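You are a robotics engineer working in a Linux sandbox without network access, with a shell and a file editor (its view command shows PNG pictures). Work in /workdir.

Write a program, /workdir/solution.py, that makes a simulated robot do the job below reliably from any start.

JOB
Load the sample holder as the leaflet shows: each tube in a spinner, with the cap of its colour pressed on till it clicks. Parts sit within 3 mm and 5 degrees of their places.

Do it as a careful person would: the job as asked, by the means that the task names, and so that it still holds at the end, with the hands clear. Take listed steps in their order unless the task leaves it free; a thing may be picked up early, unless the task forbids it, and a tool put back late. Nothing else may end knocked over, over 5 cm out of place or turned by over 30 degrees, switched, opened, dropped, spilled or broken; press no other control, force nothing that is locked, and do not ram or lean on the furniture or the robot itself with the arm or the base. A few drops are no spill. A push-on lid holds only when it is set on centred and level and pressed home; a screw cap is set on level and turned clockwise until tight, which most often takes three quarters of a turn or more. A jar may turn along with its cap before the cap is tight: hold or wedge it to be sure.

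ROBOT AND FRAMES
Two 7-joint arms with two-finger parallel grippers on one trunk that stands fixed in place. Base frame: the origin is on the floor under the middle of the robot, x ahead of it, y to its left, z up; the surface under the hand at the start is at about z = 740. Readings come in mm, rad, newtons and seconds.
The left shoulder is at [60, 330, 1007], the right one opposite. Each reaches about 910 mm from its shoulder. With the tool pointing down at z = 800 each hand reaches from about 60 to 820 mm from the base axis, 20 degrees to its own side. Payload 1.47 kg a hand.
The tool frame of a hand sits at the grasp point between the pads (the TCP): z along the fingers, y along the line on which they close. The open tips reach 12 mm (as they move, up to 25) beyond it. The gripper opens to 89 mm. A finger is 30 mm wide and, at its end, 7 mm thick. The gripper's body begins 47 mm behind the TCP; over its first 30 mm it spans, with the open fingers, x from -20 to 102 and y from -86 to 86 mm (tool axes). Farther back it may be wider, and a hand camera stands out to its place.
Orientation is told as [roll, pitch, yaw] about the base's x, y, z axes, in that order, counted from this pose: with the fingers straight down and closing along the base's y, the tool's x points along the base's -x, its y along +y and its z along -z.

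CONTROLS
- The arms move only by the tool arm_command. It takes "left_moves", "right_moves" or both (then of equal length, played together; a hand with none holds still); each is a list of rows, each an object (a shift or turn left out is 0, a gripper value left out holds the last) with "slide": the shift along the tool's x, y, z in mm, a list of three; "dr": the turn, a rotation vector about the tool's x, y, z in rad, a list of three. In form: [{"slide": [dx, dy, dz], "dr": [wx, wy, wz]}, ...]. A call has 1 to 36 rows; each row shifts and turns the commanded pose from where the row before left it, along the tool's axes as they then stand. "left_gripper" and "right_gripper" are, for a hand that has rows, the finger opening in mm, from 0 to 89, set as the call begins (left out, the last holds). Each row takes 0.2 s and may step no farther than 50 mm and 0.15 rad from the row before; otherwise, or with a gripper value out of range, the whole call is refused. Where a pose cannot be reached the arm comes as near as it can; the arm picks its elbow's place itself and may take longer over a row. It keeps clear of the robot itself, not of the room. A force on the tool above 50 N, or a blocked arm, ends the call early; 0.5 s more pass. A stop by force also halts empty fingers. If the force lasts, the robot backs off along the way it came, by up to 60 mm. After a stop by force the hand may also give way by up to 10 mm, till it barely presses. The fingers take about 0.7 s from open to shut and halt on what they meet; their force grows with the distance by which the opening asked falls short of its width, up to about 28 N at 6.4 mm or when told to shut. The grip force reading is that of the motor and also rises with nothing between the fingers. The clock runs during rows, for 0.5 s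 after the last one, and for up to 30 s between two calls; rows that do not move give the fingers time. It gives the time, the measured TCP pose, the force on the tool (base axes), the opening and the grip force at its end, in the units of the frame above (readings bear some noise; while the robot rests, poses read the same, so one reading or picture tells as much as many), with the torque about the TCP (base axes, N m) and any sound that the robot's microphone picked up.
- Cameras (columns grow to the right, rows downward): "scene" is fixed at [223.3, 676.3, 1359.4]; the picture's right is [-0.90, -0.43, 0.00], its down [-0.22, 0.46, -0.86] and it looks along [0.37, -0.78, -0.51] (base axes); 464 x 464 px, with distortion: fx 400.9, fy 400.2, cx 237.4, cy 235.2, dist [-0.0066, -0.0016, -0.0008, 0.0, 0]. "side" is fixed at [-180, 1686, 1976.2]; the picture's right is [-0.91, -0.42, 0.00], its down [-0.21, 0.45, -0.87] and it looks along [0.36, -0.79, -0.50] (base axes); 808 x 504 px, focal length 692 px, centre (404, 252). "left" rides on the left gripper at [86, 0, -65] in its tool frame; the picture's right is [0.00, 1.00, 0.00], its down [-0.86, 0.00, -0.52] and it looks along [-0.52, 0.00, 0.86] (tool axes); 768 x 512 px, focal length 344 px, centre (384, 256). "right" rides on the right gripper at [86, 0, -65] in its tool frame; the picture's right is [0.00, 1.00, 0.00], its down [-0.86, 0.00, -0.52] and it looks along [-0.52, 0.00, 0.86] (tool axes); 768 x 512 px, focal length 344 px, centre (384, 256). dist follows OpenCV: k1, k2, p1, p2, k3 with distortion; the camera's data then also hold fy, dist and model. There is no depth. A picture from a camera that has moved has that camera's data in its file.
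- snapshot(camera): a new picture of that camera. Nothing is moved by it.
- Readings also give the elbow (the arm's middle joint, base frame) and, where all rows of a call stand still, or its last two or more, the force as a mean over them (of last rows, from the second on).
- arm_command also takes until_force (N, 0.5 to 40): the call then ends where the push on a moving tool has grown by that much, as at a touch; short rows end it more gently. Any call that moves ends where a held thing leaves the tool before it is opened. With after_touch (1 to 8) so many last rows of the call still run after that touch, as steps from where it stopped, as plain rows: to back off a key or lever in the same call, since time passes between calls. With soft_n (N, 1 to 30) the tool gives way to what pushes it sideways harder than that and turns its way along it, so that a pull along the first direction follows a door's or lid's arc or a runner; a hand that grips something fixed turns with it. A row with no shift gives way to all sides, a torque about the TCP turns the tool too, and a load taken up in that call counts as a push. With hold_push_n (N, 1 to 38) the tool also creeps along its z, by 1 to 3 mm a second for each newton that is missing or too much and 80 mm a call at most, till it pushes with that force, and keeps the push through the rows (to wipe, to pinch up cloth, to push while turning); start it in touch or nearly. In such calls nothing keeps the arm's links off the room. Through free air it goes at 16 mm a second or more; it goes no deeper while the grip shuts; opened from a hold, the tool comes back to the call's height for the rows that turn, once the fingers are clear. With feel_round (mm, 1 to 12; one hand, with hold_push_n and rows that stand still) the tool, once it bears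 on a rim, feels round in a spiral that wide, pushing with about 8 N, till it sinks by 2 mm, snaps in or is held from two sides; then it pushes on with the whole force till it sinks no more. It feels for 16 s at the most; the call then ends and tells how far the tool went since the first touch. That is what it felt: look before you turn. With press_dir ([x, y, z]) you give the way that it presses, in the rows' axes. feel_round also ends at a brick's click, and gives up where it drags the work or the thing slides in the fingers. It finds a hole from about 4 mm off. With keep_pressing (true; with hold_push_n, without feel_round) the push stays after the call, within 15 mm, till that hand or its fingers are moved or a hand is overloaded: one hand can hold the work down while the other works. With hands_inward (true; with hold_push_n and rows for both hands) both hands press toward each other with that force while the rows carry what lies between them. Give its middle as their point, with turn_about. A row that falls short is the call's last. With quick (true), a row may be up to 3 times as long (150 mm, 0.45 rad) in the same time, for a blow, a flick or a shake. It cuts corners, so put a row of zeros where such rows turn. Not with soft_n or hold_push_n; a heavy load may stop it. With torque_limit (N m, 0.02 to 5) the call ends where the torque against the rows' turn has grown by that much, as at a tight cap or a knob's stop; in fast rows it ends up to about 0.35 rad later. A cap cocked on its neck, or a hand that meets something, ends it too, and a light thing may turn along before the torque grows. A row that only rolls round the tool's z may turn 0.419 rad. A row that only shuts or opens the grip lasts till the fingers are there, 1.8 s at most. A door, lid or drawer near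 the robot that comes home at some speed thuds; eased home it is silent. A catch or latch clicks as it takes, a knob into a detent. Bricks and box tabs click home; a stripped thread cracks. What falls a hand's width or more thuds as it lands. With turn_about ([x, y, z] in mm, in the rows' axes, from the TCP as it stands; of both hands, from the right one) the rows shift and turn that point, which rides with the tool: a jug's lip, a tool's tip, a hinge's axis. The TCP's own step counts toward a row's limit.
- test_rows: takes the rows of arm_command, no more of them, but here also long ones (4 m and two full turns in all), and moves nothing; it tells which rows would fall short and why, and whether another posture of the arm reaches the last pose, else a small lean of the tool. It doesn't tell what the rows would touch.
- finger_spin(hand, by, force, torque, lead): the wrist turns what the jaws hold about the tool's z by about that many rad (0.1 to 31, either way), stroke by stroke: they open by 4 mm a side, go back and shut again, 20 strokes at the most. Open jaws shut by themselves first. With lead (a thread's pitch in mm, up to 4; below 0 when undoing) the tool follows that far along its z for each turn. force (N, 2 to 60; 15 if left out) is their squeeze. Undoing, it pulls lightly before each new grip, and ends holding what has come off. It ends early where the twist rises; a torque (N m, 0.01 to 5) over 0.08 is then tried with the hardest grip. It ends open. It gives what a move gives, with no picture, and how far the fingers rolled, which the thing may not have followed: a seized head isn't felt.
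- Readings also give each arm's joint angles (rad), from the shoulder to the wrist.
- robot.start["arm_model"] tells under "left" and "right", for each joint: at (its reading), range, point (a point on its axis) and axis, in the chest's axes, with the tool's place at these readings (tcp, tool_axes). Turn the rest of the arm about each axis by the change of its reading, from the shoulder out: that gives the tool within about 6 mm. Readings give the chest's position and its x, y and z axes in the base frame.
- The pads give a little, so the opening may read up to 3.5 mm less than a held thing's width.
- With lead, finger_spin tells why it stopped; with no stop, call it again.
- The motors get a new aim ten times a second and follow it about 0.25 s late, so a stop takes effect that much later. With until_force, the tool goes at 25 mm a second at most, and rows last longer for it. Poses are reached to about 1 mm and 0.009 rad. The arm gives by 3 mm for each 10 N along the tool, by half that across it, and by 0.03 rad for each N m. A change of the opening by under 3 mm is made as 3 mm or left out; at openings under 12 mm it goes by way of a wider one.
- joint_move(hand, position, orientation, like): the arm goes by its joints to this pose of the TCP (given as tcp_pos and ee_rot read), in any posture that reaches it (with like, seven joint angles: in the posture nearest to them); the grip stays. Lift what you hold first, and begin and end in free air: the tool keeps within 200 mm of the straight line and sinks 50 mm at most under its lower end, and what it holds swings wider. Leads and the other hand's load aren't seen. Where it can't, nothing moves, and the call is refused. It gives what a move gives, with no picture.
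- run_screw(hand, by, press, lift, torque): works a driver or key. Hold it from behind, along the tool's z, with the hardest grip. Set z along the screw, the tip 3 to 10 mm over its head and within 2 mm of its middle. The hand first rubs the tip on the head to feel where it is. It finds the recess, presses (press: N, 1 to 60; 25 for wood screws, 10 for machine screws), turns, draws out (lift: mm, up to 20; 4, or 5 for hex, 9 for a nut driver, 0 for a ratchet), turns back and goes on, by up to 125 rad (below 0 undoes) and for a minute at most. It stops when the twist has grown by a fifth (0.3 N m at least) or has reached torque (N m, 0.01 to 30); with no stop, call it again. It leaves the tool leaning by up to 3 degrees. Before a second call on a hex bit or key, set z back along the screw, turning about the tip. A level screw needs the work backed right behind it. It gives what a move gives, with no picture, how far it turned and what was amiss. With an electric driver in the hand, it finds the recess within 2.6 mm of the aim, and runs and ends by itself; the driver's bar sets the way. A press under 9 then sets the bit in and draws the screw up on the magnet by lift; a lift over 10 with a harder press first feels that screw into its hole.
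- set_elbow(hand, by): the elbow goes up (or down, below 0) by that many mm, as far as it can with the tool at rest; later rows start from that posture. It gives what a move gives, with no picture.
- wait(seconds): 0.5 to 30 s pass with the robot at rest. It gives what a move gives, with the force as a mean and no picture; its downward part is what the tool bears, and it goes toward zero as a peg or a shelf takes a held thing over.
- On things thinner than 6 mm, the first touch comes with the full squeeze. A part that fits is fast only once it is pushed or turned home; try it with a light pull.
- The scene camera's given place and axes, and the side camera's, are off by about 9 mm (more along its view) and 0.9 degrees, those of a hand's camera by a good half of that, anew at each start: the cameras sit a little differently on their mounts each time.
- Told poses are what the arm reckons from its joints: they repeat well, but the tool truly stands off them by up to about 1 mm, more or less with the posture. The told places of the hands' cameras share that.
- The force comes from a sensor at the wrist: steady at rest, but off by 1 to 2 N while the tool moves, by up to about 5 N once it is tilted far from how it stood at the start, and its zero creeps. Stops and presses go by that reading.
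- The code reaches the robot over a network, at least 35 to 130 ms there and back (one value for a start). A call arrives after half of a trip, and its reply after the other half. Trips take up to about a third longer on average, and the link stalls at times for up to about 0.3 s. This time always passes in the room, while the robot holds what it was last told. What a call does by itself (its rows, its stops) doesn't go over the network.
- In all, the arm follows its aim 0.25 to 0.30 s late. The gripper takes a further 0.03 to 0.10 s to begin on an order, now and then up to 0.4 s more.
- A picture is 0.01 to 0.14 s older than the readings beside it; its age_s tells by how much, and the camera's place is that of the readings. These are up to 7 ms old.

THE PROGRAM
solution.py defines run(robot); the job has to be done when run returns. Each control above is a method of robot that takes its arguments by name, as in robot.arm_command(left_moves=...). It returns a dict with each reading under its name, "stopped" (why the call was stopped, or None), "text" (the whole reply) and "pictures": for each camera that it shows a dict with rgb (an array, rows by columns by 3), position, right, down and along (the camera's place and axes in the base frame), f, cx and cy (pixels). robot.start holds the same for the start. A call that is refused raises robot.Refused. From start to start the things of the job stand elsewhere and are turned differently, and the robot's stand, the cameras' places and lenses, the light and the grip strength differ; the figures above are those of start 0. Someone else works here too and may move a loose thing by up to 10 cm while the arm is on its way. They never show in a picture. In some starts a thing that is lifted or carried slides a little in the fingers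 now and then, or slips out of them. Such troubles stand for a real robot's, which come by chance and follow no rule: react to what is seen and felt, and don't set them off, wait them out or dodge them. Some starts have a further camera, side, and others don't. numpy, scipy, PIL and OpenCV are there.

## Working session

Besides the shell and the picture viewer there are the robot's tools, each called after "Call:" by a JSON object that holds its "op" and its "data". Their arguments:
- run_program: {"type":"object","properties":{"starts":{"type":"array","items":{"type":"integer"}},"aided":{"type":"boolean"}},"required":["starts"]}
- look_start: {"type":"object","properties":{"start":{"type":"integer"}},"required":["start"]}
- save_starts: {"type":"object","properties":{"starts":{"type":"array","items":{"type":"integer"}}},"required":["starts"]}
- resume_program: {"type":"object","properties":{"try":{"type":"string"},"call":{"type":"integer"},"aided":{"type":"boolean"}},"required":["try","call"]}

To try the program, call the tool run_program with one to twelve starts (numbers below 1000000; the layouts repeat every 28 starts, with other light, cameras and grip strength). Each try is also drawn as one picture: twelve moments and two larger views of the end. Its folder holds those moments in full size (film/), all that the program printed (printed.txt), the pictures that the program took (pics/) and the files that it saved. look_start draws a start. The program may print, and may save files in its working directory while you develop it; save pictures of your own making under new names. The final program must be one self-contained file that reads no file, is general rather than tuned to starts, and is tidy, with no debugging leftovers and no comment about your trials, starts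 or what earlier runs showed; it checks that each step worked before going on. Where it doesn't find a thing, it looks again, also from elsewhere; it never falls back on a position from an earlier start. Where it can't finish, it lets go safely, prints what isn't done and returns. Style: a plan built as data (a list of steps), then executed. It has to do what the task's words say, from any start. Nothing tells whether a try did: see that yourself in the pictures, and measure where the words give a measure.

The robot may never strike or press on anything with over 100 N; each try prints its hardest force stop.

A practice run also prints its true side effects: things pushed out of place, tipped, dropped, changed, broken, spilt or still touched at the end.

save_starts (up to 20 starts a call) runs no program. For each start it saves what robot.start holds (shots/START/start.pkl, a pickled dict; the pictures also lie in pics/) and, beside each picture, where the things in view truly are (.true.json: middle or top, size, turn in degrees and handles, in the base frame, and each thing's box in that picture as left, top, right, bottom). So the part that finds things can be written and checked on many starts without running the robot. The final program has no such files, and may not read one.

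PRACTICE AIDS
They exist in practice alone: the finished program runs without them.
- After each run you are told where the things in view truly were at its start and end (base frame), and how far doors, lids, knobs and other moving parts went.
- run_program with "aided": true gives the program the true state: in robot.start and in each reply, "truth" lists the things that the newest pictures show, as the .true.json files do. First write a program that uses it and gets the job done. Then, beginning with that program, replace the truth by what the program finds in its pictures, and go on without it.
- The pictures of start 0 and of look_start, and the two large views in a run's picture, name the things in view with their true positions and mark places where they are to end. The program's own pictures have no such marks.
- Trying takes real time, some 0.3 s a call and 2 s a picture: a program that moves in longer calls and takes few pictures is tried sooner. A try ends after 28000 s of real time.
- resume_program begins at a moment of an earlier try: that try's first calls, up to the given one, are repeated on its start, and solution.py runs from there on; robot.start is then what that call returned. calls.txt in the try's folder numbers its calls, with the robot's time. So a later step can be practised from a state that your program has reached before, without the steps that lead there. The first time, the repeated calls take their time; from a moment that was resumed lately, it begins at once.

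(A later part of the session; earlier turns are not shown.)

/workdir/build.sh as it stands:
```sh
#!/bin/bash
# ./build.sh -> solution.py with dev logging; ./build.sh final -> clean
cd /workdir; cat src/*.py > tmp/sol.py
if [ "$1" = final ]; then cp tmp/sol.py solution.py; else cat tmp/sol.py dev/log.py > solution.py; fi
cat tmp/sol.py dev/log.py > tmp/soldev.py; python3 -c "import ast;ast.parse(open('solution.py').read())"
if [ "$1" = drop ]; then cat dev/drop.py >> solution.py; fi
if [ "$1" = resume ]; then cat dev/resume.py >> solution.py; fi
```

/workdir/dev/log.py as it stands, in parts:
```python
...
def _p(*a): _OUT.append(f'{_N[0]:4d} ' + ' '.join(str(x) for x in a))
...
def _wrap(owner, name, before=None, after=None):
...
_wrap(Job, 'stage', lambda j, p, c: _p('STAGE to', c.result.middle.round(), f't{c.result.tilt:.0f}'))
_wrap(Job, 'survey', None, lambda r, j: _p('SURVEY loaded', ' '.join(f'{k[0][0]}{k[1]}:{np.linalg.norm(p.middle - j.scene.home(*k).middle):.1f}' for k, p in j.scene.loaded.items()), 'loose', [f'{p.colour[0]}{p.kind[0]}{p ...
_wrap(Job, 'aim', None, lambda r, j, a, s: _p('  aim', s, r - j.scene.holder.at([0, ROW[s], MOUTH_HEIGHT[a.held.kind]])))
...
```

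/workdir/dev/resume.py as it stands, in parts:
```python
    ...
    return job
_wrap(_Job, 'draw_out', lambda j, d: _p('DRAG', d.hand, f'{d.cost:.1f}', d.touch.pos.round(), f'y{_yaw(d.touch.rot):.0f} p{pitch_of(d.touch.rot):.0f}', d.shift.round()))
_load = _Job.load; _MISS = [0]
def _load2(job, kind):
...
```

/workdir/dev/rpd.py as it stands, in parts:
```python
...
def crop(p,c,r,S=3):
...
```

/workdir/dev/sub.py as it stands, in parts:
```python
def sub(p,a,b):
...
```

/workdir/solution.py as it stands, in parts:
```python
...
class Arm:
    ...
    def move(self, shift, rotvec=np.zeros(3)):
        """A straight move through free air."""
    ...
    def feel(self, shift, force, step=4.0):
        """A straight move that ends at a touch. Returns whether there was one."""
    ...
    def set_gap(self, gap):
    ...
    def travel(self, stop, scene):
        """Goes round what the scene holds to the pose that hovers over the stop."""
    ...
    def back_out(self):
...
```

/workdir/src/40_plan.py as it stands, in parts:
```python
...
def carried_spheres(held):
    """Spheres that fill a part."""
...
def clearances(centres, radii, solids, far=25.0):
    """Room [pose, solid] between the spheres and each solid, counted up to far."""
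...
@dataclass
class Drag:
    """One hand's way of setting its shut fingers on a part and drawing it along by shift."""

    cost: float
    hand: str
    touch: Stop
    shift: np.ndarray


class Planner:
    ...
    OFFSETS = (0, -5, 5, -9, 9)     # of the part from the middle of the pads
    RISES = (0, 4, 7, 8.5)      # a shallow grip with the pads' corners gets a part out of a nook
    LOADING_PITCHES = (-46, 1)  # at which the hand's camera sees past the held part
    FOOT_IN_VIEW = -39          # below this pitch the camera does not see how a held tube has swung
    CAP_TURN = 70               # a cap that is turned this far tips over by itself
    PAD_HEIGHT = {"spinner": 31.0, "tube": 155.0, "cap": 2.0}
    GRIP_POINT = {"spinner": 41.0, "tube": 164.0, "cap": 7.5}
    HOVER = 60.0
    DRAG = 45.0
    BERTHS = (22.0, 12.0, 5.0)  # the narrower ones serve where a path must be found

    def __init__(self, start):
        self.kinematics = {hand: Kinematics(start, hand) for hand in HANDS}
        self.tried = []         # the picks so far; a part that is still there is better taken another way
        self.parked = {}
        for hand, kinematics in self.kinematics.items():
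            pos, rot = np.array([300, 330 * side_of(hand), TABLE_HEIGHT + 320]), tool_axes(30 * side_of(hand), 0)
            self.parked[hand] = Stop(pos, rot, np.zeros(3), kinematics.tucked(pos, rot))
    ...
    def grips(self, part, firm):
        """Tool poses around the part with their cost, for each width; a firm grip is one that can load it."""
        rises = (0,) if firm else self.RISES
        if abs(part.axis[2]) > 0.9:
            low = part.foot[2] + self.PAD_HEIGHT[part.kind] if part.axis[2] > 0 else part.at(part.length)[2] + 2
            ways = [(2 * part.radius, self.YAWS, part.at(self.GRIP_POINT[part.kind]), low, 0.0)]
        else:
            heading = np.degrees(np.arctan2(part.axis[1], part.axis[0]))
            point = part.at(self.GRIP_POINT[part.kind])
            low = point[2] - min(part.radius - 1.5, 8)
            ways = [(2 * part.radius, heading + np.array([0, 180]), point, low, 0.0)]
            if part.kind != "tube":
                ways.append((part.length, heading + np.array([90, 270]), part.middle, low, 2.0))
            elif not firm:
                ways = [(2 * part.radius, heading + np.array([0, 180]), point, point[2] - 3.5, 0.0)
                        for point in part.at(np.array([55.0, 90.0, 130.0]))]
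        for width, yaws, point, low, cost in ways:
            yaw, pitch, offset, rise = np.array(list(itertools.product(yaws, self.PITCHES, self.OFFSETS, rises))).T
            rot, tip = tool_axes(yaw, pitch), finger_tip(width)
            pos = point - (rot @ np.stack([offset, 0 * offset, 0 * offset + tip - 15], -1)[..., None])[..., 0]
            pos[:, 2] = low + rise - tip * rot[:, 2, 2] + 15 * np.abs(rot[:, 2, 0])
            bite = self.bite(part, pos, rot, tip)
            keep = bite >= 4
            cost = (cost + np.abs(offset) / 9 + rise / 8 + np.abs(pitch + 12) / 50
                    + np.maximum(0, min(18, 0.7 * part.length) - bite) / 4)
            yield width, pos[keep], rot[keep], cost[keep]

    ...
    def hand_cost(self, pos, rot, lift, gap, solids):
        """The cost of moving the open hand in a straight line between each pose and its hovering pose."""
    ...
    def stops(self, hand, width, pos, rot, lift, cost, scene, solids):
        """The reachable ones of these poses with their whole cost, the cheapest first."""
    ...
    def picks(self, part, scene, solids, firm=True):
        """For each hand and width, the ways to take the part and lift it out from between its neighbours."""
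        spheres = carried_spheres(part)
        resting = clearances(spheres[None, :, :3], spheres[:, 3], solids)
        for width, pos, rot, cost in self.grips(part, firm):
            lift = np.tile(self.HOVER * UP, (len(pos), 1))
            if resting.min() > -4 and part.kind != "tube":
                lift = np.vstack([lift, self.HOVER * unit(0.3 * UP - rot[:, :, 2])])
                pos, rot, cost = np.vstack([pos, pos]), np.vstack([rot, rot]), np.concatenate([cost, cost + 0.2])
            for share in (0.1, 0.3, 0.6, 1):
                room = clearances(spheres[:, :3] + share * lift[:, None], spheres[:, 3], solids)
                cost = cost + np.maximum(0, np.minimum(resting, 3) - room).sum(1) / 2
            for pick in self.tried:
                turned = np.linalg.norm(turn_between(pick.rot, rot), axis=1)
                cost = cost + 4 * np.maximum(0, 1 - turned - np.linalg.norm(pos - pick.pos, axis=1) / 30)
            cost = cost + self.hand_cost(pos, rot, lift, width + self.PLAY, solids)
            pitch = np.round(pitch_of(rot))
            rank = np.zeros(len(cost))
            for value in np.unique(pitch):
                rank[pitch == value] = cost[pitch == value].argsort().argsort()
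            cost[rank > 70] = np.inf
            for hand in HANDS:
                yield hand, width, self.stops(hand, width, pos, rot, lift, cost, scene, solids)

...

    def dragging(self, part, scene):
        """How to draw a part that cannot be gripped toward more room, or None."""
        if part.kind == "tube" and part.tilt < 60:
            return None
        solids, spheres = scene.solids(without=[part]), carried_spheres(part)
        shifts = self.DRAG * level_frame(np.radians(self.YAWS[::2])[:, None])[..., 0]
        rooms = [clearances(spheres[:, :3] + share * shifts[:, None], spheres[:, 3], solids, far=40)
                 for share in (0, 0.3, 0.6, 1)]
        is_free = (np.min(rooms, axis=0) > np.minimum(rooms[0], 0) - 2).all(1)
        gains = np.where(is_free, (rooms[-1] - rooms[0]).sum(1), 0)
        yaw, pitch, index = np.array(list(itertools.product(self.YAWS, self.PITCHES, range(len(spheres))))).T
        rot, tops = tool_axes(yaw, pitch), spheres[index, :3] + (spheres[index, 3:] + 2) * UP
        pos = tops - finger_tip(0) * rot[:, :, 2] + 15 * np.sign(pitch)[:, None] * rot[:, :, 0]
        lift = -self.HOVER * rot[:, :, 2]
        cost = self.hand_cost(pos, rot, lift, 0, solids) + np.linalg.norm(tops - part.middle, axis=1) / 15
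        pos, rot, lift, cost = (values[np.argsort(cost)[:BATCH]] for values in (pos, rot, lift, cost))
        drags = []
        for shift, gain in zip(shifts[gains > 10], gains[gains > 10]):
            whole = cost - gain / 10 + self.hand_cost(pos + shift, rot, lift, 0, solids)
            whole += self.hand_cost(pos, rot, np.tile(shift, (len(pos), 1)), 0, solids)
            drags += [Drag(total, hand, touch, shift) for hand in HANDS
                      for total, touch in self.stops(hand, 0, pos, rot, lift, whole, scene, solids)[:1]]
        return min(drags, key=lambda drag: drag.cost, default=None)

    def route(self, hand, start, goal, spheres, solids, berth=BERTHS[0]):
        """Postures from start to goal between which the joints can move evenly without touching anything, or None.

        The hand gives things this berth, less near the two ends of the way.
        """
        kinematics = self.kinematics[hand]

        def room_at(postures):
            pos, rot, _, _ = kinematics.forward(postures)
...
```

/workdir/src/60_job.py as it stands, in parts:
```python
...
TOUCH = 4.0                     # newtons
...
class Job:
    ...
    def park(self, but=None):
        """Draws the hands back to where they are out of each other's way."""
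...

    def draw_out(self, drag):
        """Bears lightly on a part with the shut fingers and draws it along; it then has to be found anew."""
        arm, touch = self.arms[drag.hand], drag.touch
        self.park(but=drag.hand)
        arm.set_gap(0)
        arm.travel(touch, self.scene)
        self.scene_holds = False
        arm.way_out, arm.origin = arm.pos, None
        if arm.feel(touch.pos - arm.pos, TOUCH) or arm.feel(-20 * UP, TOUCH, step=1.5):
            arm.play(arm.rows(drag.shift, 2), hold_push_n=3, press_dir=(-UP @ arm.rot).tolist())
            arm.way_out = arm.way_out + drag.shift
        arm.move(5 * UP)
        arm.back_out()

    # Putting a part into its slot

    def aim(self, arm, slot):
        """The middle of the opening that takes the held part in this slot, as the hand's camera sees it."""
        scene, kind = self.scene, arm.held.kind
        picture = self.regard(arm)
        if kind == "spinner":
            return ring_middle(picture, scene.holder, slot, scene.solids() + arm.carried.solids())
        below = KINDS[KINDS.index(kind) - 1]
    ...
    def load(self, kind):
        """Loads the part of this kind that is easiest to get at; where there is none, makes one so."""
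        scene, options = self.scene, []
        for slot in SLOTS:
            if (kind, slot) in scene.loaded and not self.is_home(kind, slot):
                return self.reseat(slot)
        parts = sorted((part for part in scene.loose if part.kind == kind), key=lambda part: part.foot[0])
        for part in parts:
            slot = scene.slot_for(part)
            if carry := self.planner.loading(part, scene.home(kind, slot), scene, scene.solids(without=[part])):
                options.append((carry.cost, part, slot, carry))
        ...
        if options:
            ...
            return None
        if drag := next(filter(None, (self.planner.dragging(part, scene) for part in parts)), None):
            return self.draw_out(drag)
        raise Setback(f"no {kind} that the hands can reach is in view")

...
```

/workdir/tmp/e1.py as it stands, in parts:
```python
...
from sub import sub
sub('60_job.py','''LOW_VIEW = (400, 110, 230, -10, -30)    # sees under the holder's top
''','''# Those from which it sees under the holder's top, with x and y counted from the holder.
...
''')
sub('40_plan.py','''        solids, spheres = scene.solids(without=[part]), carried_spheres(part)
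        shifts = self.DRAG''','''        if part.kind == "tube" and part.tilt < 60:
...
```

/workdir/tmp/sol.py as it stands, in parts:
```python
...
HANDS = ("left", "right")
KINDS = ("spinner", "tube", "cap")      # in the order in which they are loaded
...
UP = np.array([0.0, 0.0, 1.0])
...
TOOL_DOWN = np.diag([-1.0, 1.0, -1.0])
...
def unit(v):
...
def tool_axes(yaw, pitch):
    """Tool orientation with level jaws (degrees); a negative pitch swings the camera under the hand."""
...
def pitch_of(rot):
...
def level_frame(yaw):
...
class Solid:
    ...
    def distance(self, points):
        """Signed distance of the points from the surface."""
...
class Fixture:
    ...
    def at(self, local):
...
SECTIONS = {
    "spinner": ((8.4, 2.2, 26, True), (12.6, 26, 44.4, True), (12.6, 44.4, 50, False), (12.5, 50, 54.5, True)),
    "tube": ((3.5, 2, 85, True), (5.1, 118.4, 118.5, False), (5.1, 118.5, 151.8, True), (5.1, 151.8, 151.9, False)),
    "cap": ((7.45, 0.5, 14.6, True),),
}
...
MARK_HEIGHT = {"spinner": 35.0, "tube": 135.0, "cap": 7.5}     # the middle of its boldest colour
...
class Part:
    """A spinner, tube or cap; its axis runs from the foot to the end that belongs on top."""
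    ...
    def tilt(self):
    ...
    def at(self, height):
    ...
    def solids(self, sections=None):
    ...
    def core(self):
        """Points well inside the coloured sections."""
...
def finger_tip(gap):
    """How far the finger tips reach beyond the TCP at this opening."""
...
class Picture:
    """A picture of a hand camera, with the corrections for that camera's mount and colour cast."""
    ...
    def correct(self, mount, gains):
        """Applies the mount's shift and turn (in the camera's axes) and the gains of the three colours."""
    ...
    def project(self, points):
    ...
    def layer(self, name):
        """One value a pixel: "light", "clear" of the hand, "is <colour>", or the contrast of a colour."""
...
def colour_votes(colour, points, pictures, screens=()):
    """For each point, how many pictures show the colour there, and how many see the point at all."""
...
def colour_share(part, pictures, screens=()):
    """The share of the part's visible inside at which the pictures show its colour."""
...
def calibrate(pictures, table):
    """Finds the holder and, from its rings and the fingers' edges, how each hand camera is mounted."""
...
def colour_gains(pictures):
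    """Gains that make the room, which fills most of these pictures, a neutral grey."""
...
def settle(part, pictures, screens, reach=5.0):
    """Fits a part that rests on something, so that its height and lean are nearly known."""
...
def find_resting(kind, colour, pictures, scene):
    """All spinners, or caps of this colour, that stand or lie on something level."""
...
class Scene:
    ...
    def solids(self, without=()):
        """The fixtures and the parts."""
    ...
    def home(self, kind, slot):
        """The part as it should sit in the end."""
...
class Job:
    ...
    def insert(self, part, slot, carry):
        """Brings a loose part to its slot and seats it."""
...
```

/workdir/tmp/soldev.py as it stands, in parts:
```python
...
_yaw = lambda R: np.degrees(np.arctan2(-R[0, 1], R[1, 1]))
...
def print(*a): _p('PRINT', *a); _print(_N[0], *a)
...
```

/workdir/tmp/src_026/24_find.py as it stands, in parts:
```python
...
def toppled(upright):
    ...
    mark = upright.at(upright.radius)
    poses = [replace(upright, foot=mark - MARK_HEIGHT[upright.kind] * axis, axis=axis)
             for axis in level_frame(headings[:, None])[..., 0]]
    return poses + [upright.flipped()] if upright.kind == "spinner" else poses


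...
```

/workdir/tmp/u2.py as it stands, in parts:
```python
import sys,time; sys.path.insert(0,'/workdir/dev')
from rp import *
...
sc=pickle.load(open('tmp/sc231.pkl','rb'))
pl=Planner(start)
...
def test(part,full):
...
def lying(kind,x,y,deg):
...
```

```bash
cd /workdir && cat src/10_things.py; sed -n 110,170p src/20_picture.py
```

```text
# The things, and the shape of the hand

def frame_along(axis):
    """Right-handed axes whose z is the given direction."""
    x = unit(np.cross([0.0, 1.0, 0.0] if abs(axis[1]) < 0.9 else UP, axis))
    return np.column_stack([x, np.cross(axis, x), axis])


def level_frame(yaw):
    return turn(yaw * UP)


@dataclass
class Solid:
    """A box, or a cylinder about its own z."""

    centre: np.ndarray
    axes: np.ndarray
    half: np.ndarray
    cylinder: bool = False

    def distance(self, points):
        """Signed distance of the points from the surface."""
        local = np.abs((points - self.centre) @ self.axes)
        if self.cylinder:
            excess = np.stack([np.hypot(local[..., 0], local[..., 1]), local[..., 2]], -1) - self.half[1:]
        else:
            excess = local - self.half
        return np.linalg.norm(np.maximum(excess, 0), axis=-1) + np.minimum(excess.max(-1), 0)

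    def entry(self, eye, points):
        """Where the ray from the eye to each point enters, as a share of the way; inf for a miss."""
        start, way = (eye - self.centre) @ self.axes, (points - eye) @ self.axes + 1e-9
        bounds = np.stack([(-self.half - start) / way, (self.half - start) / way])
        near, far = bounds.min(0).max(-1), bounds.max(0).min(-1)
        if self.cylinder:
            length = (way[..., :2] ** 2).sum(-1)
            middle = -(way[..., :2] @ start[:2]) / length
            spread = middle ** 2 - (start[:2] @ start[:2] - self.half[0] ** 2) / length
            root = np.sqrt(np.maximum(spread, 0))
            near, far = np.maximum(near, middle - root), np.minimum(far, middle + root)
        return np.where((near < far) & (near > 0), near, np.inf)


@dataclass
class Fixture:
    """Something that stands level on the table: the holder, a plate or the leaflet."""

    origin: np.ndarray
    axes: np.ndarray

    def at(self, local):
        return self.origin + np.asarray(local, float) @ self.axes.T

    def box(self, low, high):
        low, high = np.array(low, float), np.array(high, float)
        return Solid(self.at((low + high) / 2), self.axes, (high - low) / 2)

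    def post(self, x, y, radius, height):
        return Solid(self.at([x, y, height / 2]), self.axes, np.array([radius, radius, height / 2]), True)


ROW = np.array([78.0, 26.0, -26.0, -78.0])      # slots 1 to 4, and the sockets of both plates
PLATE_HEIGHT = 12.0
RING_RADIUS, RING_HEIGHT = 14.0, 74.0
BOARD_HALF, RACK_HALF = (60.0, 105.0), (40.0, 105.0)
SOCKET_OFFSET, SOCKET_DEPTH = 30.0, 40.0        # on the board, and in the rack
LEAFLET_WIDTH, LEAFLET_LENGTH, LEAFLET_LEAN = 420.0, 328.0, np.radians(36)

# Sections along each part's axis: radius, from, to, and whether it has the part's colour.
SECTIONS = {
    "spinner": ((8.4, 2.2, 26, True), (12.6, 26, 44.4, True), (12.6, 44.4, 50, False), (12.5, 50, 54.5, True)),
    "tube": ((3.5, 2, 85, True), (5.1, 118.4, 118.5, False), (5.1, 118.5, 151.8, True), (5.1, 151.8, 151.9, False)),
    "cap": ((7.45, 0.5, 14.6, True),),
}
BODIES = {"spinner": ((8.5, 0, 25), (12.5, 25, 55)), "tube": ((5.0, 0, 178),), "cap": ((7.5, 0, 15),)}
MARK_HEIGHT = {"spinner": 35.0, "tube": 135.0, "cap": 7.5}     # the middle of its boldest colour
# Height of each part's foot over the table: home in the holder, and just above what takes it.
HOME_HEIGHT = {"spinner": 49.0, "tube": 12.0, "cap": 178.5}
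MOUTH_HEIGHT = {"spinner": 74.0, "tube": 104.0, "cap": 190.0}
LOOK_HEIGHT = 25.0          # over the mouth, where the held part waits while the camera looks


@dataclass(eq=False)
class Part:
    """A spinner, tube or cap; its axis runs from the foot to the end that belongs on top."""

    kind: str
    colour: str
    foot: np.ndarray
    axis: np.ndarray

    def __str__(self):
        return "spinner" if self.kind == "spinner" else f"{self.colour} {self.kind}"

    @property
    def length(self):
        return BODIES[self.kind][-1][2]

    @property
    def radius(self):
        return BODIES[self.kind][-1][0]

    @property
    def middle(self):
        return self.at(self.length / 2)

    @property
    def tilt(self):
        return np.degrees(np.arccos(np.clip(self.axis[2], -1, 1)))

    def at(self, height):
        return self.foot + np.multiply.outer(height, self.axis)

    def moved(self, shift, rot=np.eye(3), pivot=np.zeros(3)):
        return replace(self, foot=pivot + rot @ (self.foot - pivot) + shift, axis=rot @ self.axis)

    def flipped(self):
        return replace(self, foot=self.at(self.length), axis=-self.axis)

    def at_rest(self, floor):
        """The part once it has tipped onto the nearer of its end and its side."""
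        standing = abs(self.axis[2]) > 0.7
        axis = unit(self.axis * ([0, 0, 1] if standing else [1, 1, 0]))
        middle = np.append(self.middle[:2], floor + (self.length / 2 if standing else self.radius))
        return replace(self, foot=middle - self.length / 2 * axis, axis=axis)

    def solids(self, sections=None):
        axes = frame_along(self.axis)
        return [Solid(self.at((low + high) / 2), axes, np.array([radius, radius, (high - low) / 2]), True)
                for radius, low, high, *_ in sections or BODIES[self.kind]]

    def shows_colour(self, eye, points):
        """Whether the ray to each point first meets a coloured section."""
        sections = SECTIONS[self.kind]
        entries = np.array([solid.entry(eye, points) for solid in self.solids(sections)])
        return np.isfinite(entries.min(0)) & np.array([s[3] for s in sections])[entries.argmin(0)]

    def outline(self, eye):
        """Points on the border of the part's colour as seen from the eye, with outward normals."""
        axes = frame_along(self.axis)
        x, y, _ = (eye - self.foot) @ axes
        points, tangents = [], []
        for radius, low, high, coloured in SECTIONS[self.kind]:
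            if not coloured:
                continue
            angles = np.linspace(0, 2 * np.pi, int(3 * radius), endpoint=False)
            spokes = np.column_stack([np.cos(angles), np.sin(angles), 0 * angles]) @ axes.T
            for height in (low, high):
                points.append(self.at(height) + radius * spokes)
                tangents.append(np.cross(self.axis, spokes))
            heights = np.linspace(low + 1.5, high - 1.5, int(min(12, (high - low) / 2)))
            swing = np.arccos(min(1, radius / max(np.hypot(x, y), 1e-6)))
            for angle in np.arctan2(y, x) + np.array([-swing, swing]):
                points.append(self.at(heights) + radius * axes @ [np.cos(angle), np.sin(angle), 0])
                tangents.append(np.tile(self.axis, (len(heights), 1)))
        points = np.vstack(points)
        normals = unit(np.cross(np.vstack(tangents), points - eye))
        ahead, behind = self.shows_colour(eye, points + np.multiply.outer([0.3, -0.3], normals))
        normals[ahead] *= -1
        return points[ahead != behind], normals[ahead != behind]

    def core(self):
        """Points well inside the coloured sections."""
        axes = frame_along(self.axis)
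        spokes = np.array([[0, 0, 0], [1, 0, 0], [0, 1, 0], [-1, 0, 0], [0, -1, 0]]) @ axes.T
        return np.vstack([(self.at(np.linspace(low + 3, high - 3, 4))[:, None] + 0.6 * radius * spokes).reshape(-1, 3)
                          for radius, low, high, coloured in SECTIONS[self.kind] if coloured and high - low > 6])


def finger_tip(gap):
    """How far the finger tips reach beyond the TCP at this opening."""
    return 12 + np.sqrt(55 ** 2 - (35.47 - (88.8 - gap) / 2) ** 2) - 42.04


def finger_spheres(gap):
    """Rows x, y, z, radius in the tool frame that fill both fingers and their links."""
    tip, half = finger_tip(gap), gap / 2
    rows = [(x, half + 3.5, tip - back, 3.5) for x in np.linspace(-11.5, 11.5, 5) for back in np.arange(3.5, 40, 6)]
    rows += [(x, half + 10.5, tip - back, 3.5) for x in (-5.5, 0, 5.5) for back in np.arange(11.5, 40, 6)]
    joint = np.array([0, half + 8, tip - 46, 11])
    knuckle = np.array([0, 50 + 0.32 * gap, tip - 64 - 0.12 * gap, 11])
    for start, end in ((joint, knuckle), (knuckle, [0, 38, -90, 13]), (joint, [0, 13, -62, 15])):
        rows += list(np.linspace(start, end, 5))
    rows = np.array(rows)
    return np.vstack([rows, rows * [1, -1, 1, 1]])


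PALM_SPHERES = np.array(
    [(x, y, z, 21) for z, xs in ((-66, (-2, 14)), (-90, (-8, 15)), (-115, (-14, 17)), (-140, (-18, 18)))
     for x in xs for y in (-33, -11, 11, 33)]
    + [(0, 0, -165, 43), (0, 0, -195, 46), (-42, 0, -94, 21), (-42, 0, -106, 21)]
    + [(96, 0, -80, 22), (76, 0, -94, 11), (62, 0, -103, 11), (48, 0, -112, 11)], float)


    for width in scale * np.array([4, 2, 1, 1, 1]):
        weighted = rates.T * weights / (1 + ((offsets - rates @ step) / width) ** 2)
        step = np.linalg.solve(weighted @ rates + np.diag(spread ** -2.0), weighted @ offsets + pull / spread ** 2)
    return step


def motion_rates(points, normals, pivot, axes=np.eye(3)):
    """How a shift and a turn about the pivot, in the given axes, move each point along its normal."""
    return np.hstack([normals @ axes, np.cross(points - pivot, normals) @ axes])


def fit_part(part, pictures, spread, screens=(), axes=np.eye(3), pivot=None, reach=5.0):
    """Moves the part onto its colour's edges. Returns it and the share of its outline that lies on them.

    spread tells how far it may be off: three shifts and three turns (degrees) in the given axes.
    """
    spread = np.concatenate([spread[:3], np.radians(spread[3:])])
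    pivot = part.middle if pivot is None else pivot
    total, match = np.zeros(6), 0.0
    for width in (reach, 0.6 * reach, 1.5, 1.0):
        rates, offsets, found = [], [], []
        for picture in pictures:
            points, normals = part.outline(picture.eye)
            seen = picture.sees(points - 1.5 * normals, screens)
            if seen.sum() < 6:
                continue
            points, normals = points[seen], normals[seen]
            offset, slope = picture.edge_offsets(part.colour, points, normals, width)
            rates.append(motion_rates(points, normals, pivot, axes))
            offsets.append(offset + SHADED_RIM * np.linalg.norm(points - picture.eye, axis=1) / picture.focal)
            found.append(slope > max(1.5, 0.2 * np.percentile(slope, 80)))
        if not rates:
            return part, 0.0
        rates, offsets, found = np.vstack(rates), np.concatenate(offsets), np.concatenate(found)
        step = robust_step(rates, offsets, 2.0 * found, max(0.4, width / 4), -total, spread)
        total += step
        part = part.moved(axes @ step[:3], turn(axes @ step[3:]), pivot)
        pivot = pivot + axes @ step[:3]
        match = np.mean(found * np.exp(-0.5 * ((offsets - rates @ step) / 0.7) ** 2))
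    return part, match


def colour_votes(colour, points, pictures, screens=()):
    """For each point, how many pictures show the colour there, and how many see the point at all."""
    votes, views = np.zeros((2,) + points.shape[:-1])
    for picture in pictures:
        seen = picture.sees(points, screens)
        votes += seen * picture.sample("is " + colour, points)
        views += seen
    return votes, views


def colour_share(part, pictures, screens=()):
    """The share of the part's visible inside at which the pictures show its colour."""
    votes, views = colour_votes(part.colour, part.core(), pictures, screens)
    return votes.sum() / max(views.sum(), 1)
```

```bash
cd /workdir && cat > tmp/u8.py <<'EOF'
import sys; sys.path.insert(0,'/workdir/tmp')
from u2 import *
def load(name,lo,hi):
    st,log=pickle.load(open(f'/workdir/runs/{name}/rec.pkl','rb')); last=st; P=[]
    for i,(n,a,r) in enumerate(log,1):
        if isinstance(r,str): continue
        if n!='snapshot': last=r; continue
        if lo<i<=hi:
            h=a['camera']; v=r['pictures'][h]
            P.append(Picture(dict(v,rgb=cv2.imdecode(v['rgb'],1)),h,np.array(last[h+'_tcp_pos']),Rotation.from_euler('xyz',last[h+'_ee_rot']).as_matrix()@TOOL_DOWN,last[h+'_finger_gap']))
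    return P
if not os.path.exists('tmp/cal231.pkl'):
    first=load('024_start231',0,37); m,H=calibrate(first,740)
    pickle.dump((m,{h:colour_gains([p for p in first if p.hand==h]) for h in HANDS}),open('tmp/cal231.pkl','wb'))
m,g=pickle.load(open('tmp/cal231.pkl','rb'))
def cal(P):
    for p in P: p.correct(m[p.hand],g[p.hand])
    return P
if __name__=='__main__':
    P=cal(load('027_start231',222,291))
    sc.loaded={('spinner',s):sc.home('spinner',s) for s in range(3)}; sc.loose=tubes; scr=sc.solids()
    part=lying('spinner',670,34,192)
    f,mt=settle(part,P,scr); print(f.middle,f.axis,mt,colour_share(f,P,scr))
    print([ (round(float(a.sum())),int(b.sum())) for a,b in (colour_votes('tan',f.core(),[p],scr) for p in P)])
    print(colour_votes('tan',f.at(np.arange(5,55,5)),P,scr))
    print(find_resting('spinner','tan',P,sc))
    out=[]
    for p in P[-3:]+P[:2]:
        c=crop(p,[670,34,765],45,3); u=p.project(np.array([670,34,765.])).astype(int)
        k=cv2.resize((p.layer('is tan')[u[1]-45:u[1]+45,u[0]-45:u[0]+45]*255).astype(np.uint8),None,fx=3,fy=3)
        out.append(np.vstack([c,np.dstack([k]*3)]))
    cv2.imwrite('tmp/o.png',np.hstack(out)[...,::-1])
EOF
python3 tmp/u8.py
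```

```text
[669.9   33.51 763.96] [-0.98 -0.21 -0.03] 0.5622125991618163 0.691045848552661
[(2, 7), (0, 3), (5, 5), (4, 4), (20, 21), (21, 24), (6, 7), (0, 0), (1, 7), (0, 2), (6, 6), (4, 4), (20, 21), (21, 24), (6, 6), (0, 0), (19, 30), (20, 39), (12, 32)]
(array([10.  ,  5.04,  5.  ,  5.8 ,  5.29,  1.  ,  1.86,  2.85,  4.44,  4.38]), array([11.,  6.,  7.,  7.,  7.,  3.,  3.,  5.,  7.,  7.]))
[]
```

```bash
cd /workdir && cat > tmp/e2.py <<'EOF'
import sys,re; sys.path.insert(0,'/workdir/dev')
from sub import sub
s=open('/workdir/src/40_plan.py').read()
a=s.index('    def dragging('); b=s.index('    def route(')
s=s[:a]+'''    def pushing(self, part, scene):
        """How to push a part that cannot be gripped toward more room, or None."""
        if part.kind == "tube" and part.tilt < 60:
            return None
        solids, spheres, pushes = scene.solids(without=[part]), carried_spheres(part), []
        floor = (spheres[:, 2] - spheres[:, 3]).min()
        yaw, pitch = np.array(list(itertools.product(self.YAWS, self.PITCHES + (65, 75)))).T
        rot = tool_axes(yaw, pitch)
        lift = -self.HOVER * rot[:, :, 2]
        for way, length in itertools.product(level_frame(np.radians(self.YAWS)[:, None])[..., 0], self.PUSHES):
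            rooms = clearances(spheres[:, :3] + np.linspace(0, length, 6)[:, None, None] * way, spheres[:, 3], solids)
            gain = (rooms[-1] - rooms[0]).sum()
            if gain < 10 or (rooms < np.minimum(rooms[0], 0) - 2).any():
                continue
            behind = (spheres[:, 3] - (spheres[:, :3] - part.middle) @ way).max() + 4
            lead = 15 * np.abs(way @ rot)[:, :1] + 7 * np.abs(way @ rot)[:, 1:2]
            pos = part.middle - (behind + lead) * way - finger_tip(0) * rot[:, :, 2]
            pos[:, 2] = floor + 4 - finger_tip(0) * rot[:, 2, 2] + 15 * np.abs(rot[:, 2, 0])
            shift = np.tile((length + 4) * way, (len(pos), 1))
            cost = self.hand_cost(pos, rot, lift, 0, scene.solids()) + self.hand_cost(pos, rot, shift, 0, solids)
            pushes += [Push(total - gain / 5, hand, start, shift[0]) for hand in HANDS
                       for total, start in self.stops(hand, 0, pos, rot, lift, cost, scene, solids)[:1]]
        return min(pushes, key=lambda push: push.cost, default=None)

'''+s[b:]
open('/workdir/src/40_plan.py','w').write(s)
sub('40_plan.py','''class Drag:
    """One hand's way of setting its shut fingers on a part and drawing it along by shift."""

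    cost: float
    hand: str
    touch: Stop
''','''class Push:
    """One hand's way of setting its shut fingers down beside a part and moving them by shift."""

    cost: float
    hand: str
    start: Stop
''')
sub('40_plan.py','    DRAG = 45.0\n','    PUSHES = (25, 45, 65)\n')
sub('24_find.py','''    poses = [replace(upright, foot=mark - MARK_HEIGHT[upright.kind] * axis, axis=axis)
             for axis in level_frame(headings[:, None])[..., 0]]
''','''    poses = [replace(upright, foot=mark - (low + high) / 2 * axis, axis=axis)
             for _, low, high, _ in SECTIONS[upright.kind][:2] for axis in level_frame(headings[:, None])[..., 0]]
''')
EOF
python3 tmp/e2.py && ./build.sh && python3 tmp/u8.py | tail -1 && cat > tmp/u5.py <<'EOF'
import sys; sys.path.insert(0,'/workdir/tmp')
from u2 import *
def setup(part,loaded=3):
    sc.loaded={('spinner',s):sc.home('spinner',s) for s in range(loaded)}
    sc.loose=[part]+tubes
    return sc.solids(without=[part])
def show(part):
    t=time.time(); d=pl.pushing(part,sc)
    return d, (f'{d.hand[0]} {d.cost:.1f} p{pitch_of(d.start.rot):.0f} y{S._yaw(d.start.rot):.0f} shift {d.shift.round()} q {d.start.posture.round(1)}' if d else 'NONE')+f' {time.time()-t:.1f}s'
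rng=np.random.default_rng(1); n=0
for p in (lying('spinner',660,45,180),lying('spinner',670,34,192)): setup(p); print(show(p)[1],flush=True)
for i in range(20):
    side=rng.choice([-1,1]); x=645+side*rng.uniform(0,34); y=rng.uniform(-40,120); d=rng.uniform(-180,180)
    part=lying('spinner',x,y,d); setup(part); dr,txt=show(part); n+=bool(dr)
    print(f'{x-645:5.0f}{y:5.0f}{d:5.0f}',txt,flush=True)
print(n)
for x,y in ((620,40),(630,60),(645,20),(660,40),(672,90)):
  for part in (Part('cap','red',np.array([x,y,752.]),UP),lying('cap',x,y,30)):
    sc.loaded={(k,s):sc.home(k,s) for s in range(4) for k in KINDS[:2]}; sc.loose=[part]; print('cap',x,part.tilt.round(),show(part)[1])
EOF
timeout 550 python3 tmp/u5.py
```

```text
[Part(kind='spinner', colour='tan', foot=array([696.79,  39.17, 764.84]), axis=array([-0.98, -0.21, -0.03]))]
l 0.8 p65 y-165 shift [28. -8.  0.] q [ 0.8  0.5  0.   2.1 -1.8  1.   2.6] 2.2s
r 10.2 p65 y165 shift [28.  8.  0.] q [ 0.6  0.7  0.4  1.9 -1.8  1.2  2.5] 1.9s
  -32  -17  162 r 3.3 p55 y165 shift [-49. -49.   0.] q [ 0.8  0.6  0.   1.9 -1.5  0.8  2.3] 0.8s
   11   28  118 r -0.6 p65 y165 shift [ 25. -14.   0.] q [ 0.7  0.7  0.4  1.8 -1.7  1.2  2.4] 3.3s
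  -19  -36   91 l -1.4 p65 y-165 shift [42. 24.  0.] q [ 0.7  0.7  0.4  1.9 -1.7  1.2  2.5] 3.1s
  -18   13  104 l 1.1 p65 y-165 shift [-18.  67.   0.] q [ 0.9  0.7  0.   1.9 -1.6  1.   2.5] 2.3s
  -15  -19  -35 NONE 0.2s
   -7    2   90 l 18.0 p65 y-165 shift [ 47. -13.   0.] q [ 0.6  0.6  0.4  2.  -1.8  1.2  2.5] 2.1s
  -16  117  166 NONE 2.5s
  -25   47  -80 r 2.7 p65 y150 shift [-13. -47.   0.] q [ 0.6  1.2  0.8  1.3 -1.8  1.7  2.2] 2.5s
   33   43 -138 NONE 1.3s
  -21   84   41 r 0.5 p65 y165 shift [67. 18.  0.] q [ 0.8  0.7  0.4  1.8 -1.7  1.2  2.4] 2.5s
    1   45  -15 r 3.7 p55 y-180 shift [ 42. -24.   0.] q [ 0.5  0.6  0.4  2.  -1.8  0.8  2.3] 2.1s
    2   63  127 NONE 2.2s
   -9   94    3 r -0.8 p65 y165 shift [49.  0.  0.] q [ 0.8  0.8  0.4  1.7 -1.7  1.3  2.4] 1.7s
   17   80 -127 NONE 1.7s
   23   86 -111 r 34.8 p65 y-180 shift [ 21. -21.   0.] q [ 0.9  0.7  0.   1.8 -1.9  0.8  2.5] 2.2s
   27   -9 -151 NONE 0.7s
  -29  100  -10 r 3.6 p55 y-180 shift [-34. -60.   0.] q [ 0.6  0.7  0.4  1.7 -1.7  0.9  2.2] 1.6s
    9  -39   52 r 2.8 p65 y165 shift [25. 14.  0.] q [ 0.8  0.5  0.   2.1 -1.8  1.   2.6] 2.5s
  -28    5 -103 r 14.0 p65 y150 shift [-34. -60.   0.] q [ 0.7  0.9  0.4  1.5 -1.5  1.4  2.3] 1.3s
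   22   89  167 r 4.6 p55 y-180 shift [28. -8.  0.] q [ 0.9  0.6  0.   1.8 -1.7  0.7  2.3] 1.8s
14
cap 620 0.0 l 0.8 p65 y-150 shift [-34.  60.   0.] q [ 0.6  0.8  0.4  1.8 -1.6  1.3  2.4] 1.7s
cap 620 90.0 l 0.7 p65 y-150 shift [-34.  60.   0.] q [ 0.6  0.8  0.4  1.8 -1.6  1.3  2.4] 1.8s
cap 630 0.0 l -0.2 p65 y-165 shift [-13.  47.   0.] q [ 0.8  0.6  0.   2.1 -1.8  1.   2.6] 3.6s
cap 630 90.0 l -1.0 p65 y-165 shift [-49.  49.   0.] q [ 0.8  0.6  0.   2.  -1.8  0.9  2.6] 4.2s
cap 645 0.0 NONE 6.0s
cap 645 90.0 NONE 5.9s
cap 660 0.0 NONE 3.7s
cap 660 90.0 NONE 3.8s
cap 672 0.0 NONE 1.6s
cap 672 90.0 NONE 1.8s
```

```bash
cd /workdir && cat > tmp/e3.py <<'EOF'
import sys,re; sys.path.insert(0,'/workdir/dev')
from sub import sub
s=open('/workdir/src/60_job.py').read()
a=s.index('    def draw_out('); b=s.index('    # Putting a part into its slot')
s=s[:a]+'''    def push_out(self, push):
        """Pushes a part along with the shut fingers; it then has to be found anew."""
        arm, start = self.arms[push.hand], push.start
        self.park(but=push.hand)
        arm.set_gap(0)
        arm.travel(start, self.scene)
        self.scene_holds = False
        arm.way_out, arm.origin = arm.pos, None
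        if not arm.feel(start.pos - arm.pos, TOUCH):
            arm.feel(push.shift, TOUCH, step=2.5)
            arm.move(start.pos - arm.pos)
        arm.back_out()

'''+s[b:]
open('/workdir/src/60_job.py','w').write(s)
sub('60_job.py','''        if drag := next(filter(None, (self.planner.dragging(part, scene) for part in parts)), None):
            return self.draw_out(drag)
''','''        if push := next(filter(None, (self.planner.pushing(part, scene) for part in parts)), None):
            return self.push_out(push)
''')
sub('/workdir/dev/resume.py','''_wrap(_Job, 'draw_out', lambda j, d: _p('DRAG', d.hand, f'{d.cost:.1f}', d.touch.pos.round(), f'y{_yaw(d.touch.rot):.0f} p{pitch_of(d.touch.rot):.0f}', d.shift.round()))
''','')
sub('/workdir/dev/log.py','''_wrap(Job, 'survey',''','''_wrap(Job, 'push_out', lambda j, d: _p('PUSH', d.hand, f'{d.cost:.1f}', d.start.pos.round(), f'y{_yaw(d.start.rot):.0f} p{pitch_of(d.start.rot):.0f}', d.shift.round()))
_wrap(Job, 'survey',''')
EOF
python3 tmp/e3.py && ./build.sh resume && grep -n "push_out\|pushing" solution.py
```

```text
1272:    def pushing(self, part, scene):
1647:    def push_out(self, push):
1788:        if push := next(filter(None, (self.planner.pushing(part, scene) for part in parts)), None):
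1789:            return self.push_out(push)
1938:_wrap(Job, 'push_out', lambda j, d: _p('PUSH', d.hand, f'{d.cost:.1f}', d.start.pos.round(), f'y{_yaw(d.start.rot):.0f} p{pitch_of(d.start.rot):.0f}', d.shift.round()))
```

Call:
{"op": "resume_program", "data": {"try": "024_start231", "call": 196, "aided": true}}

```text
start 231: the program ran to its end; ended at 752 s after 240 calls; force stops 0; side effects: none; picture: runs/028_start231/film.png
truly, at the start (base frame, mm): spinner middle [493.0, 132.0, 767.0], turned 54.0 degrees; spinner middle [705.0, 45.0, 767.0], turned 169.0 degrees; spinner middle [563.0, 6.0, 767.0], turned 44.0 degrees; spinner middle [669.0, -299.0, 767.0], turned -89.0 degrees; red sample tube middle [765.0, 263.0, 841.0], turned -85.0 degrees; yellow sample tube middle [661.0, 254.0, 841.0], turned -85.0 degrees; blue sample tube middle [816.0, 268.0, 841.0], turned -85.0 degrees; green sample tube middle [713.0, 259.0, 841.0], turned -85.0 degrees; red cap middle [500.0, 85.0, 747.0], turned -39.0 degrees; yellow cap middle [516.0, -188.0, 759.0], turned -37.0 degrees; blue cap middle [574.0, 53.0, 747.0], turned -71.0 degrees; green cap middle [490.0, -150.0, 759.0], turned 0.0 degrees; thumb nut middle [540.0, 570.0, 767.0], turned -90.0 degrees; thumb nut middle [540.0, 510.0, 767.0], turned -90.0 degrees; thumb nut middle [605.0, 570.0, 767.0], turned -90.0 degrees; spinner board middle [536.0, -195.0, 757.0], turned -97.0 degrees
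truly, at the end (base frame, mm): spinner middle [645.0, 118.0, 816.0], turned 100.0 degrees; spinner middle [681.0, 41.0, 764.0], turned 91.0 degrees; spinner middle [645.0, 66.0, 816.0], turned 119.0 degrees; spinner middle [645.0, 14.0, 816.0], turned -149.0 degrees; red sample tube middle [765.0, 263.0, 841.0], turned -85.0 degrees; yellow sample tube middle [661.0, 254.0, 841.0], turned -85.0 degrees; blue sample tube middle [816.0, 268.0, 841.0], turned -85.0 degrees; green sample tube middle [713.0, 259.0, 841.0], turned -85.0 degrees; red cap middle [500.0, 85.0, 747.0], turned -39.0 degrees; yellow cap middle [446.0, -29.0, 747.0], turned -22.0 degrees; blue cap middle [574.0, 53.0, 747.0], turned -71.0 degrees; green cap middle [401.0, 60.0, 747.0], turned 15.0 degrees; thumb nut middle [540.0, 510.0, 767.0], turned -90.0 degrees; spinner board middle [536.0, -195.0, 757.0], turned -97.0 degrees; thumb nut middle [540.0, 570.0, 767.0], turned -90.0 degrees
67 load spinner 4 of 4: no spinner that the hands can reach is in view
186 load spinner 4 of 4: no spinner that the hands can reach is in view
ing handling of the above exception, another exception occurred:

Traceback (most recent call last):
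  File "solution.py", line 1953, in run
    try: _run(_Rec(robot))
         ~~~~^^^^^^^^^^^^^
  File "solution.py", line 1891, in run
    execute(plan, job)
    ~~~~~~~^^^^^^^^^^^
  File "solution.py", line 1882, in execute
    step.action()
    ~~~~~~~~~~~^^
  File "solution.py", line 1990, in _load2
    if _MISS[0] >= 2: raise RuntimeError('gave up: ' + str(e))
                      ^^^^^^^^^^^^^^^^^^^^^^^^^^^^^^^^^^^^^^^^
RuntimeError: gave up: no spinner that the hands can reach is in view

calls 240 cpu 110
```

```bash
cd /workdir && cut -c1-220 runs/028_start231/log.txt | head -12
```

```text
  67 SURVEY loaded s0:0.7 s1:0.6 s2:0.5 loose ['rt764,263', 'yt661,254', 'bt816,267', 'gt712,258', 'ts660,45t92', 'rc499,85', 'yc445,-29', 'bc573,53', 'gc401,60']
  67 PRINT load spinner 4 of 4: no spinner that the hands can reach is in view
 121 SURVEY loaded s0:0.8 s1:0.9 s2:0.6 loose ['rt764,262', 'yt661,254', 'bt816,267', 'gt713,258', 'ts661,45t93', 'rc499,85', 'yc445,-29', 'bc573,53', 'gc401,60']
 121 PUSH left 0.8 [599.  50. 779.] y-165 p65 [28. -8.  0.]
 127   feel 60 4.0N False pos [599.6  51.2 778. ] F [-0.9  0.9  0.5] gap 0.0
 128   feel 29 4.0N False pos [627.8  42.8 778.6] F [-0.8  1.1  0.3] gap 0.0
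 186 SURVEY loaded s0:0.8 s1:0.9 s2:0.5 loose ['rt764,262', 'yt661,254', 'bt816,267', 'gt712,258', 'ts682,40t89', 'rc499,85', 'yc445,-29', 'bc573,53', 'gc401,60']
 186 PRINT load spinner 4 of 4: no spinner that the hands can reach is in view
 240 SURVEY loaded s0:0.4 s1:0.5 s2:0.4 loose ['rt764,263', 'yt661,254', 'bt816,267', 'gt712,258', 'ts681,40t90', 'rc499,85', 'yc445,-29', 'bc573,52', 'gc401,60']
 240 Traceback (most recent call last):
  File "solution.py", line 1987, in _load2
    try: _load(job, kind); _MISS[0] = 0
```

```bash
cd /workdir && cat > tmp/e4.py <<'EOF'
import sys,re; sys.path.insert(0,'/workdir/dev')
from sub import sub
sub('40_plan.py','''            if part.kind != "tube":
                ways.append((part.length, heading + np.array([90, 270]), part.middle, low, 2.0))
            elif not firm:
''','''            if part.kind == "spinner":
                ways += [(2 * part.radius, heading + np.array([0, 180]), part.at(end), low, 3.0) for end in (24, 56)]
            if part.kind != "tube":
                ways.append((part.length, heading + np.array([90, 270]), part.middle, low, 2.0))
            elif not firm:
''')
sub('40_plan.py','''            lift = np.tile(self.HOVER * UP, (len(pos), 1))
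            if resting.min() > -4 and part.kind != "tube":
                lift = np.vstack([lift, self.HOVER * unit(0.3 * UP - rot[:, :, 2])])
                pos, rot, cost = np.vstack([pos, pos]), np.vstack([rot, rot]), np.concatenate([cost, cost + 0.2])
''','''            exits = [(np.tile(UP, (len(pos), 1)), 0)]
            if resting.min() > -4 and part.kind != "tube":
                exits.append((0.3 * UP - rot[:, :, 2], 0.2))
                if part.kind == "spinner" and part.tilt > 60:
                    exits += [(0.25 * UP + sign * np.cross(rot[:, :, 1], UP), 4) for sign in (1, -1)]
            lift = self.HOVER * unit(np.vstack([way for way, _ in exits]))
            cost = np.concatenate([cost + extra for _, extra in exits])
            pos, rot = np.vstack(len(exits) * [pos]), np.vstack(len(exits) * [rot])
''')
EOF
python3 tmp/e4.py && ./build.sh && cat > tmp/u9.py <<'EOF'
import sys; sys.path.insert(0,'/workdir/tmp')
from u2 import *
def setup(part,loaded=3):
    sc.loaded={('spinner',s):sc.home('spinner',s) for s in range(loaded)}
    sc.loose=[part]+tubes
    return sc.solids(without=[part])
def show(part):
    t=time.time(); d=pl.pushing(part,sc)
    return d, (f'{d.hand[0]} {d.cost:.1f} p{pitch_of(d.start.rot):.0f} y{S._yaw(d.start.rot):.0f} shift {d.shift.round()}' if d else 'NONE')+f' {time.time()-t:.1f}s'
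rng=np.random.default_rng(1); n=0
for a in ((660,45,180),(670,34,192),(681,41,181)):
    p=lying('spinner',*a); print(a,test(p,False),'|',show(p)[1],flush=True)
for i in range(40):
    side=rng.choice([-1,1]); x=645+side*rng.uniform(0,38); y=rng.uniform(-40,120); d=rng.uniform(-180,180)
    part=lying('spinner',x,y,d); solids=setup(part)
    if min(s.distance(np.array([part.at(h) for h in (8,25,43)])).min() for s in solids[4:6])<12: continue
    print(f'{x-645:5.0f}{y:5.0f}{d:5.0f}',test(part,False),'|',show(part)[1],flush=True)
EOF
timeout 570 python3 tmp/u9.py
```

```text
(660, 45, 180) NONE (0s) | l 0.8 p65 y-165 shift [28. -8.  0.] 2.7s
(670, 34, 192) NONE (0s) | r 10.2 p65 y165 shift [28.  8.  0.] 2.3s
(681, 41, 181) l 21.6 w25 y-179 p0 -> y-74 p0 lift [ 0.  0. 60.] (1s) | NONE 1.2s
  -36  -17  162 r 2.5 w25 y-18 p-35 -> y-18 p55 lift [-25.95   8.68  53.4 ] (1s) | r 0.5 p65 y150 shift [-49. -49.   0.] 1.2s
   12   28  118 NONE (0s) | r -0.6 p65 y165 shift [ 25. -14.   0.] 3.7s
  -20   13  104 l 17.7 w55 y-166 p55 -> y29 p55 lift [-56.52 -13.92  14.55] (1s) | NONE 1.7s
  -17  -19  -35 NONE (0s) | NONE 0.5s
   -8    2   90 NONE (0s) | l 13.3 p65 y-165 shift [ 47. -13.   0.] 2.5s
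  -18  117  166 r 10.1 w25 y166 p55 -> y-149 p-35 lift [-39.86   9.79  43.77] (1s) | r 10.3 p55 y-180 shift [ 60. -34.   0.] 3.2s
  -28   47  -80 l 13.9 w55 y-170 p55 -> y-155 p55 lift [-40.46  -6.9   43.77] (1s) | l 25.4 p65 y-150 shift [-34.  60.   0.] 1.6s
   37   43 -138 NONE (0s) | NONE 1.3s
  -24   84   41 NONE (0s) | r -0.6 p65 y165 shift [67. 18.  0.] 2.9s
    2   45  -15 NONE (0s) | r 4.0 p55 y-180 shift [ 42. -24.   0.] 2.4s
    2   63  127 NONE (0s) | NONE 2.6s
  -10   94    3 r 34.4 w25 y-177 p55 -> y123 p55 lift [-58.1   -3.47  14.55] (1s) | r -0.8 p65 y165 shift [49.  0.  0.] 2.3s
   19   80 -127 NONE (0s) | r 11.6 p65 y165 shift [28.  8.  0.] 2.9s
   26   86 -111 NONE (0s) | NONE 3.2s
   30   -9 -151 NONE (0s) | NONE 0.8s
  -33  100  -10 r 15.3 w25 y170 p45 -> y110 p45 lift [-33.94   6.05  49.11] (1s) | r 2.7 p55 y165 shift [-34. -60.   0.] 1.7s
  -32    5 -103 r 12.4 w55 y-13 p-35 -> y167 p-35 lift [-26.71   5.93  53.4 ] (1s) | r 7.5 p65 y150 shift [-34. -60.   0.] 1.6s
   24   89  167 NONE (0s) | r 3.4 p65 y-180 shift [ 25. -14.   0.] 2.2s
   18  103  -28 l 51.9 w25 y152 p0 -> y107 p0 lift [ 0.  0. 60.] (1s) | r 9.3 p65 y-180 shift [29.  0.  0.] 1.7s
  -22  -36   62 NONE (0s) | l -1.3 p65 y-165 shift [60. 34.  0.] 2.7s
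  -31  102   58 NONE (0s) | l -0.7 p45 y-165 shift [-34.  60.   0.] 3.5s
    9   83 -104 NONE (0s) | r 0.1 p65 y165 shift [28.  8.  0.] 3.8s
    2   92 -121 NONE (0s) | r -0.6 p65 y165 shift [28.  8.  0.] 3.6s
   14   11   69 NONE (0s) | NONE 2.5s
  -16  -23   48 NONE (0s) | l -1.5 p65 y-165 shift [47. 13.  0.] 2.1s
   28   65  -25 l 28.9 w25 y155 p0 -> y110 p0 lift [ 0.  0. 60.] (1s) | NONE 2.6s
  -33   61  112 l 15.5 w55 y-158 p55 -> y-158 p55 lift [-38.13 -15.17  43.77] (1s) | l 6.9 p65 y-150 shift [-34.  60.   0.] 1.6s
  -21   -9  179 r 5.1 w25 y-1 p-45 -> y-16 p45 lift [-34.47   0.84  49.11] (1s) | l 4.0 p65 y-165 shift [-49.  49.   0.] 0.6s
   -9    1 -154 l 10.8 w25 y-154 p55 -> y146 p-35 lift [-52.16 -25.83  14.55] (1s) | NONE 1.3s
   29   72 -134 NONE (0s) | NONE 2.8s
  -14   27   59 NONE (0s) | r -0.7 p65 y165 shift [47. 13.  0.] 3.9s
   22   94   82 NONE (0s) | r 12.6 p65 y-180 shift [ 25. -14.   0.] 3.3s
  -14   32  -48 NONE (0s) | r 0.2 p65 y165 shift [ 47. -13.   0.] 2.7s
   -8    5  -67 NONE (0s) | l 7.2 p65 y-165 shift [ 47. -13.   0.] 2.5s
  -12   52  170 r 7.8 w25 y-10 p-45 -> y-10 p45 lift [-57.29  10.3   14.55] (1s) | r 9.2 p65 y165 shift [-34. -60.   0.] 1.5s
   30   81   35 l 28.1 w25 y-145 p0 -> y110 p0 lift [ 0.  0. 60.] (1s) | NONE 3.0s
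   35   70    0 l 18.0 w25 y-180 p0 -> y105 p0 lift [ 0.  0. 60.] (1s) | NONE 3.0s
```

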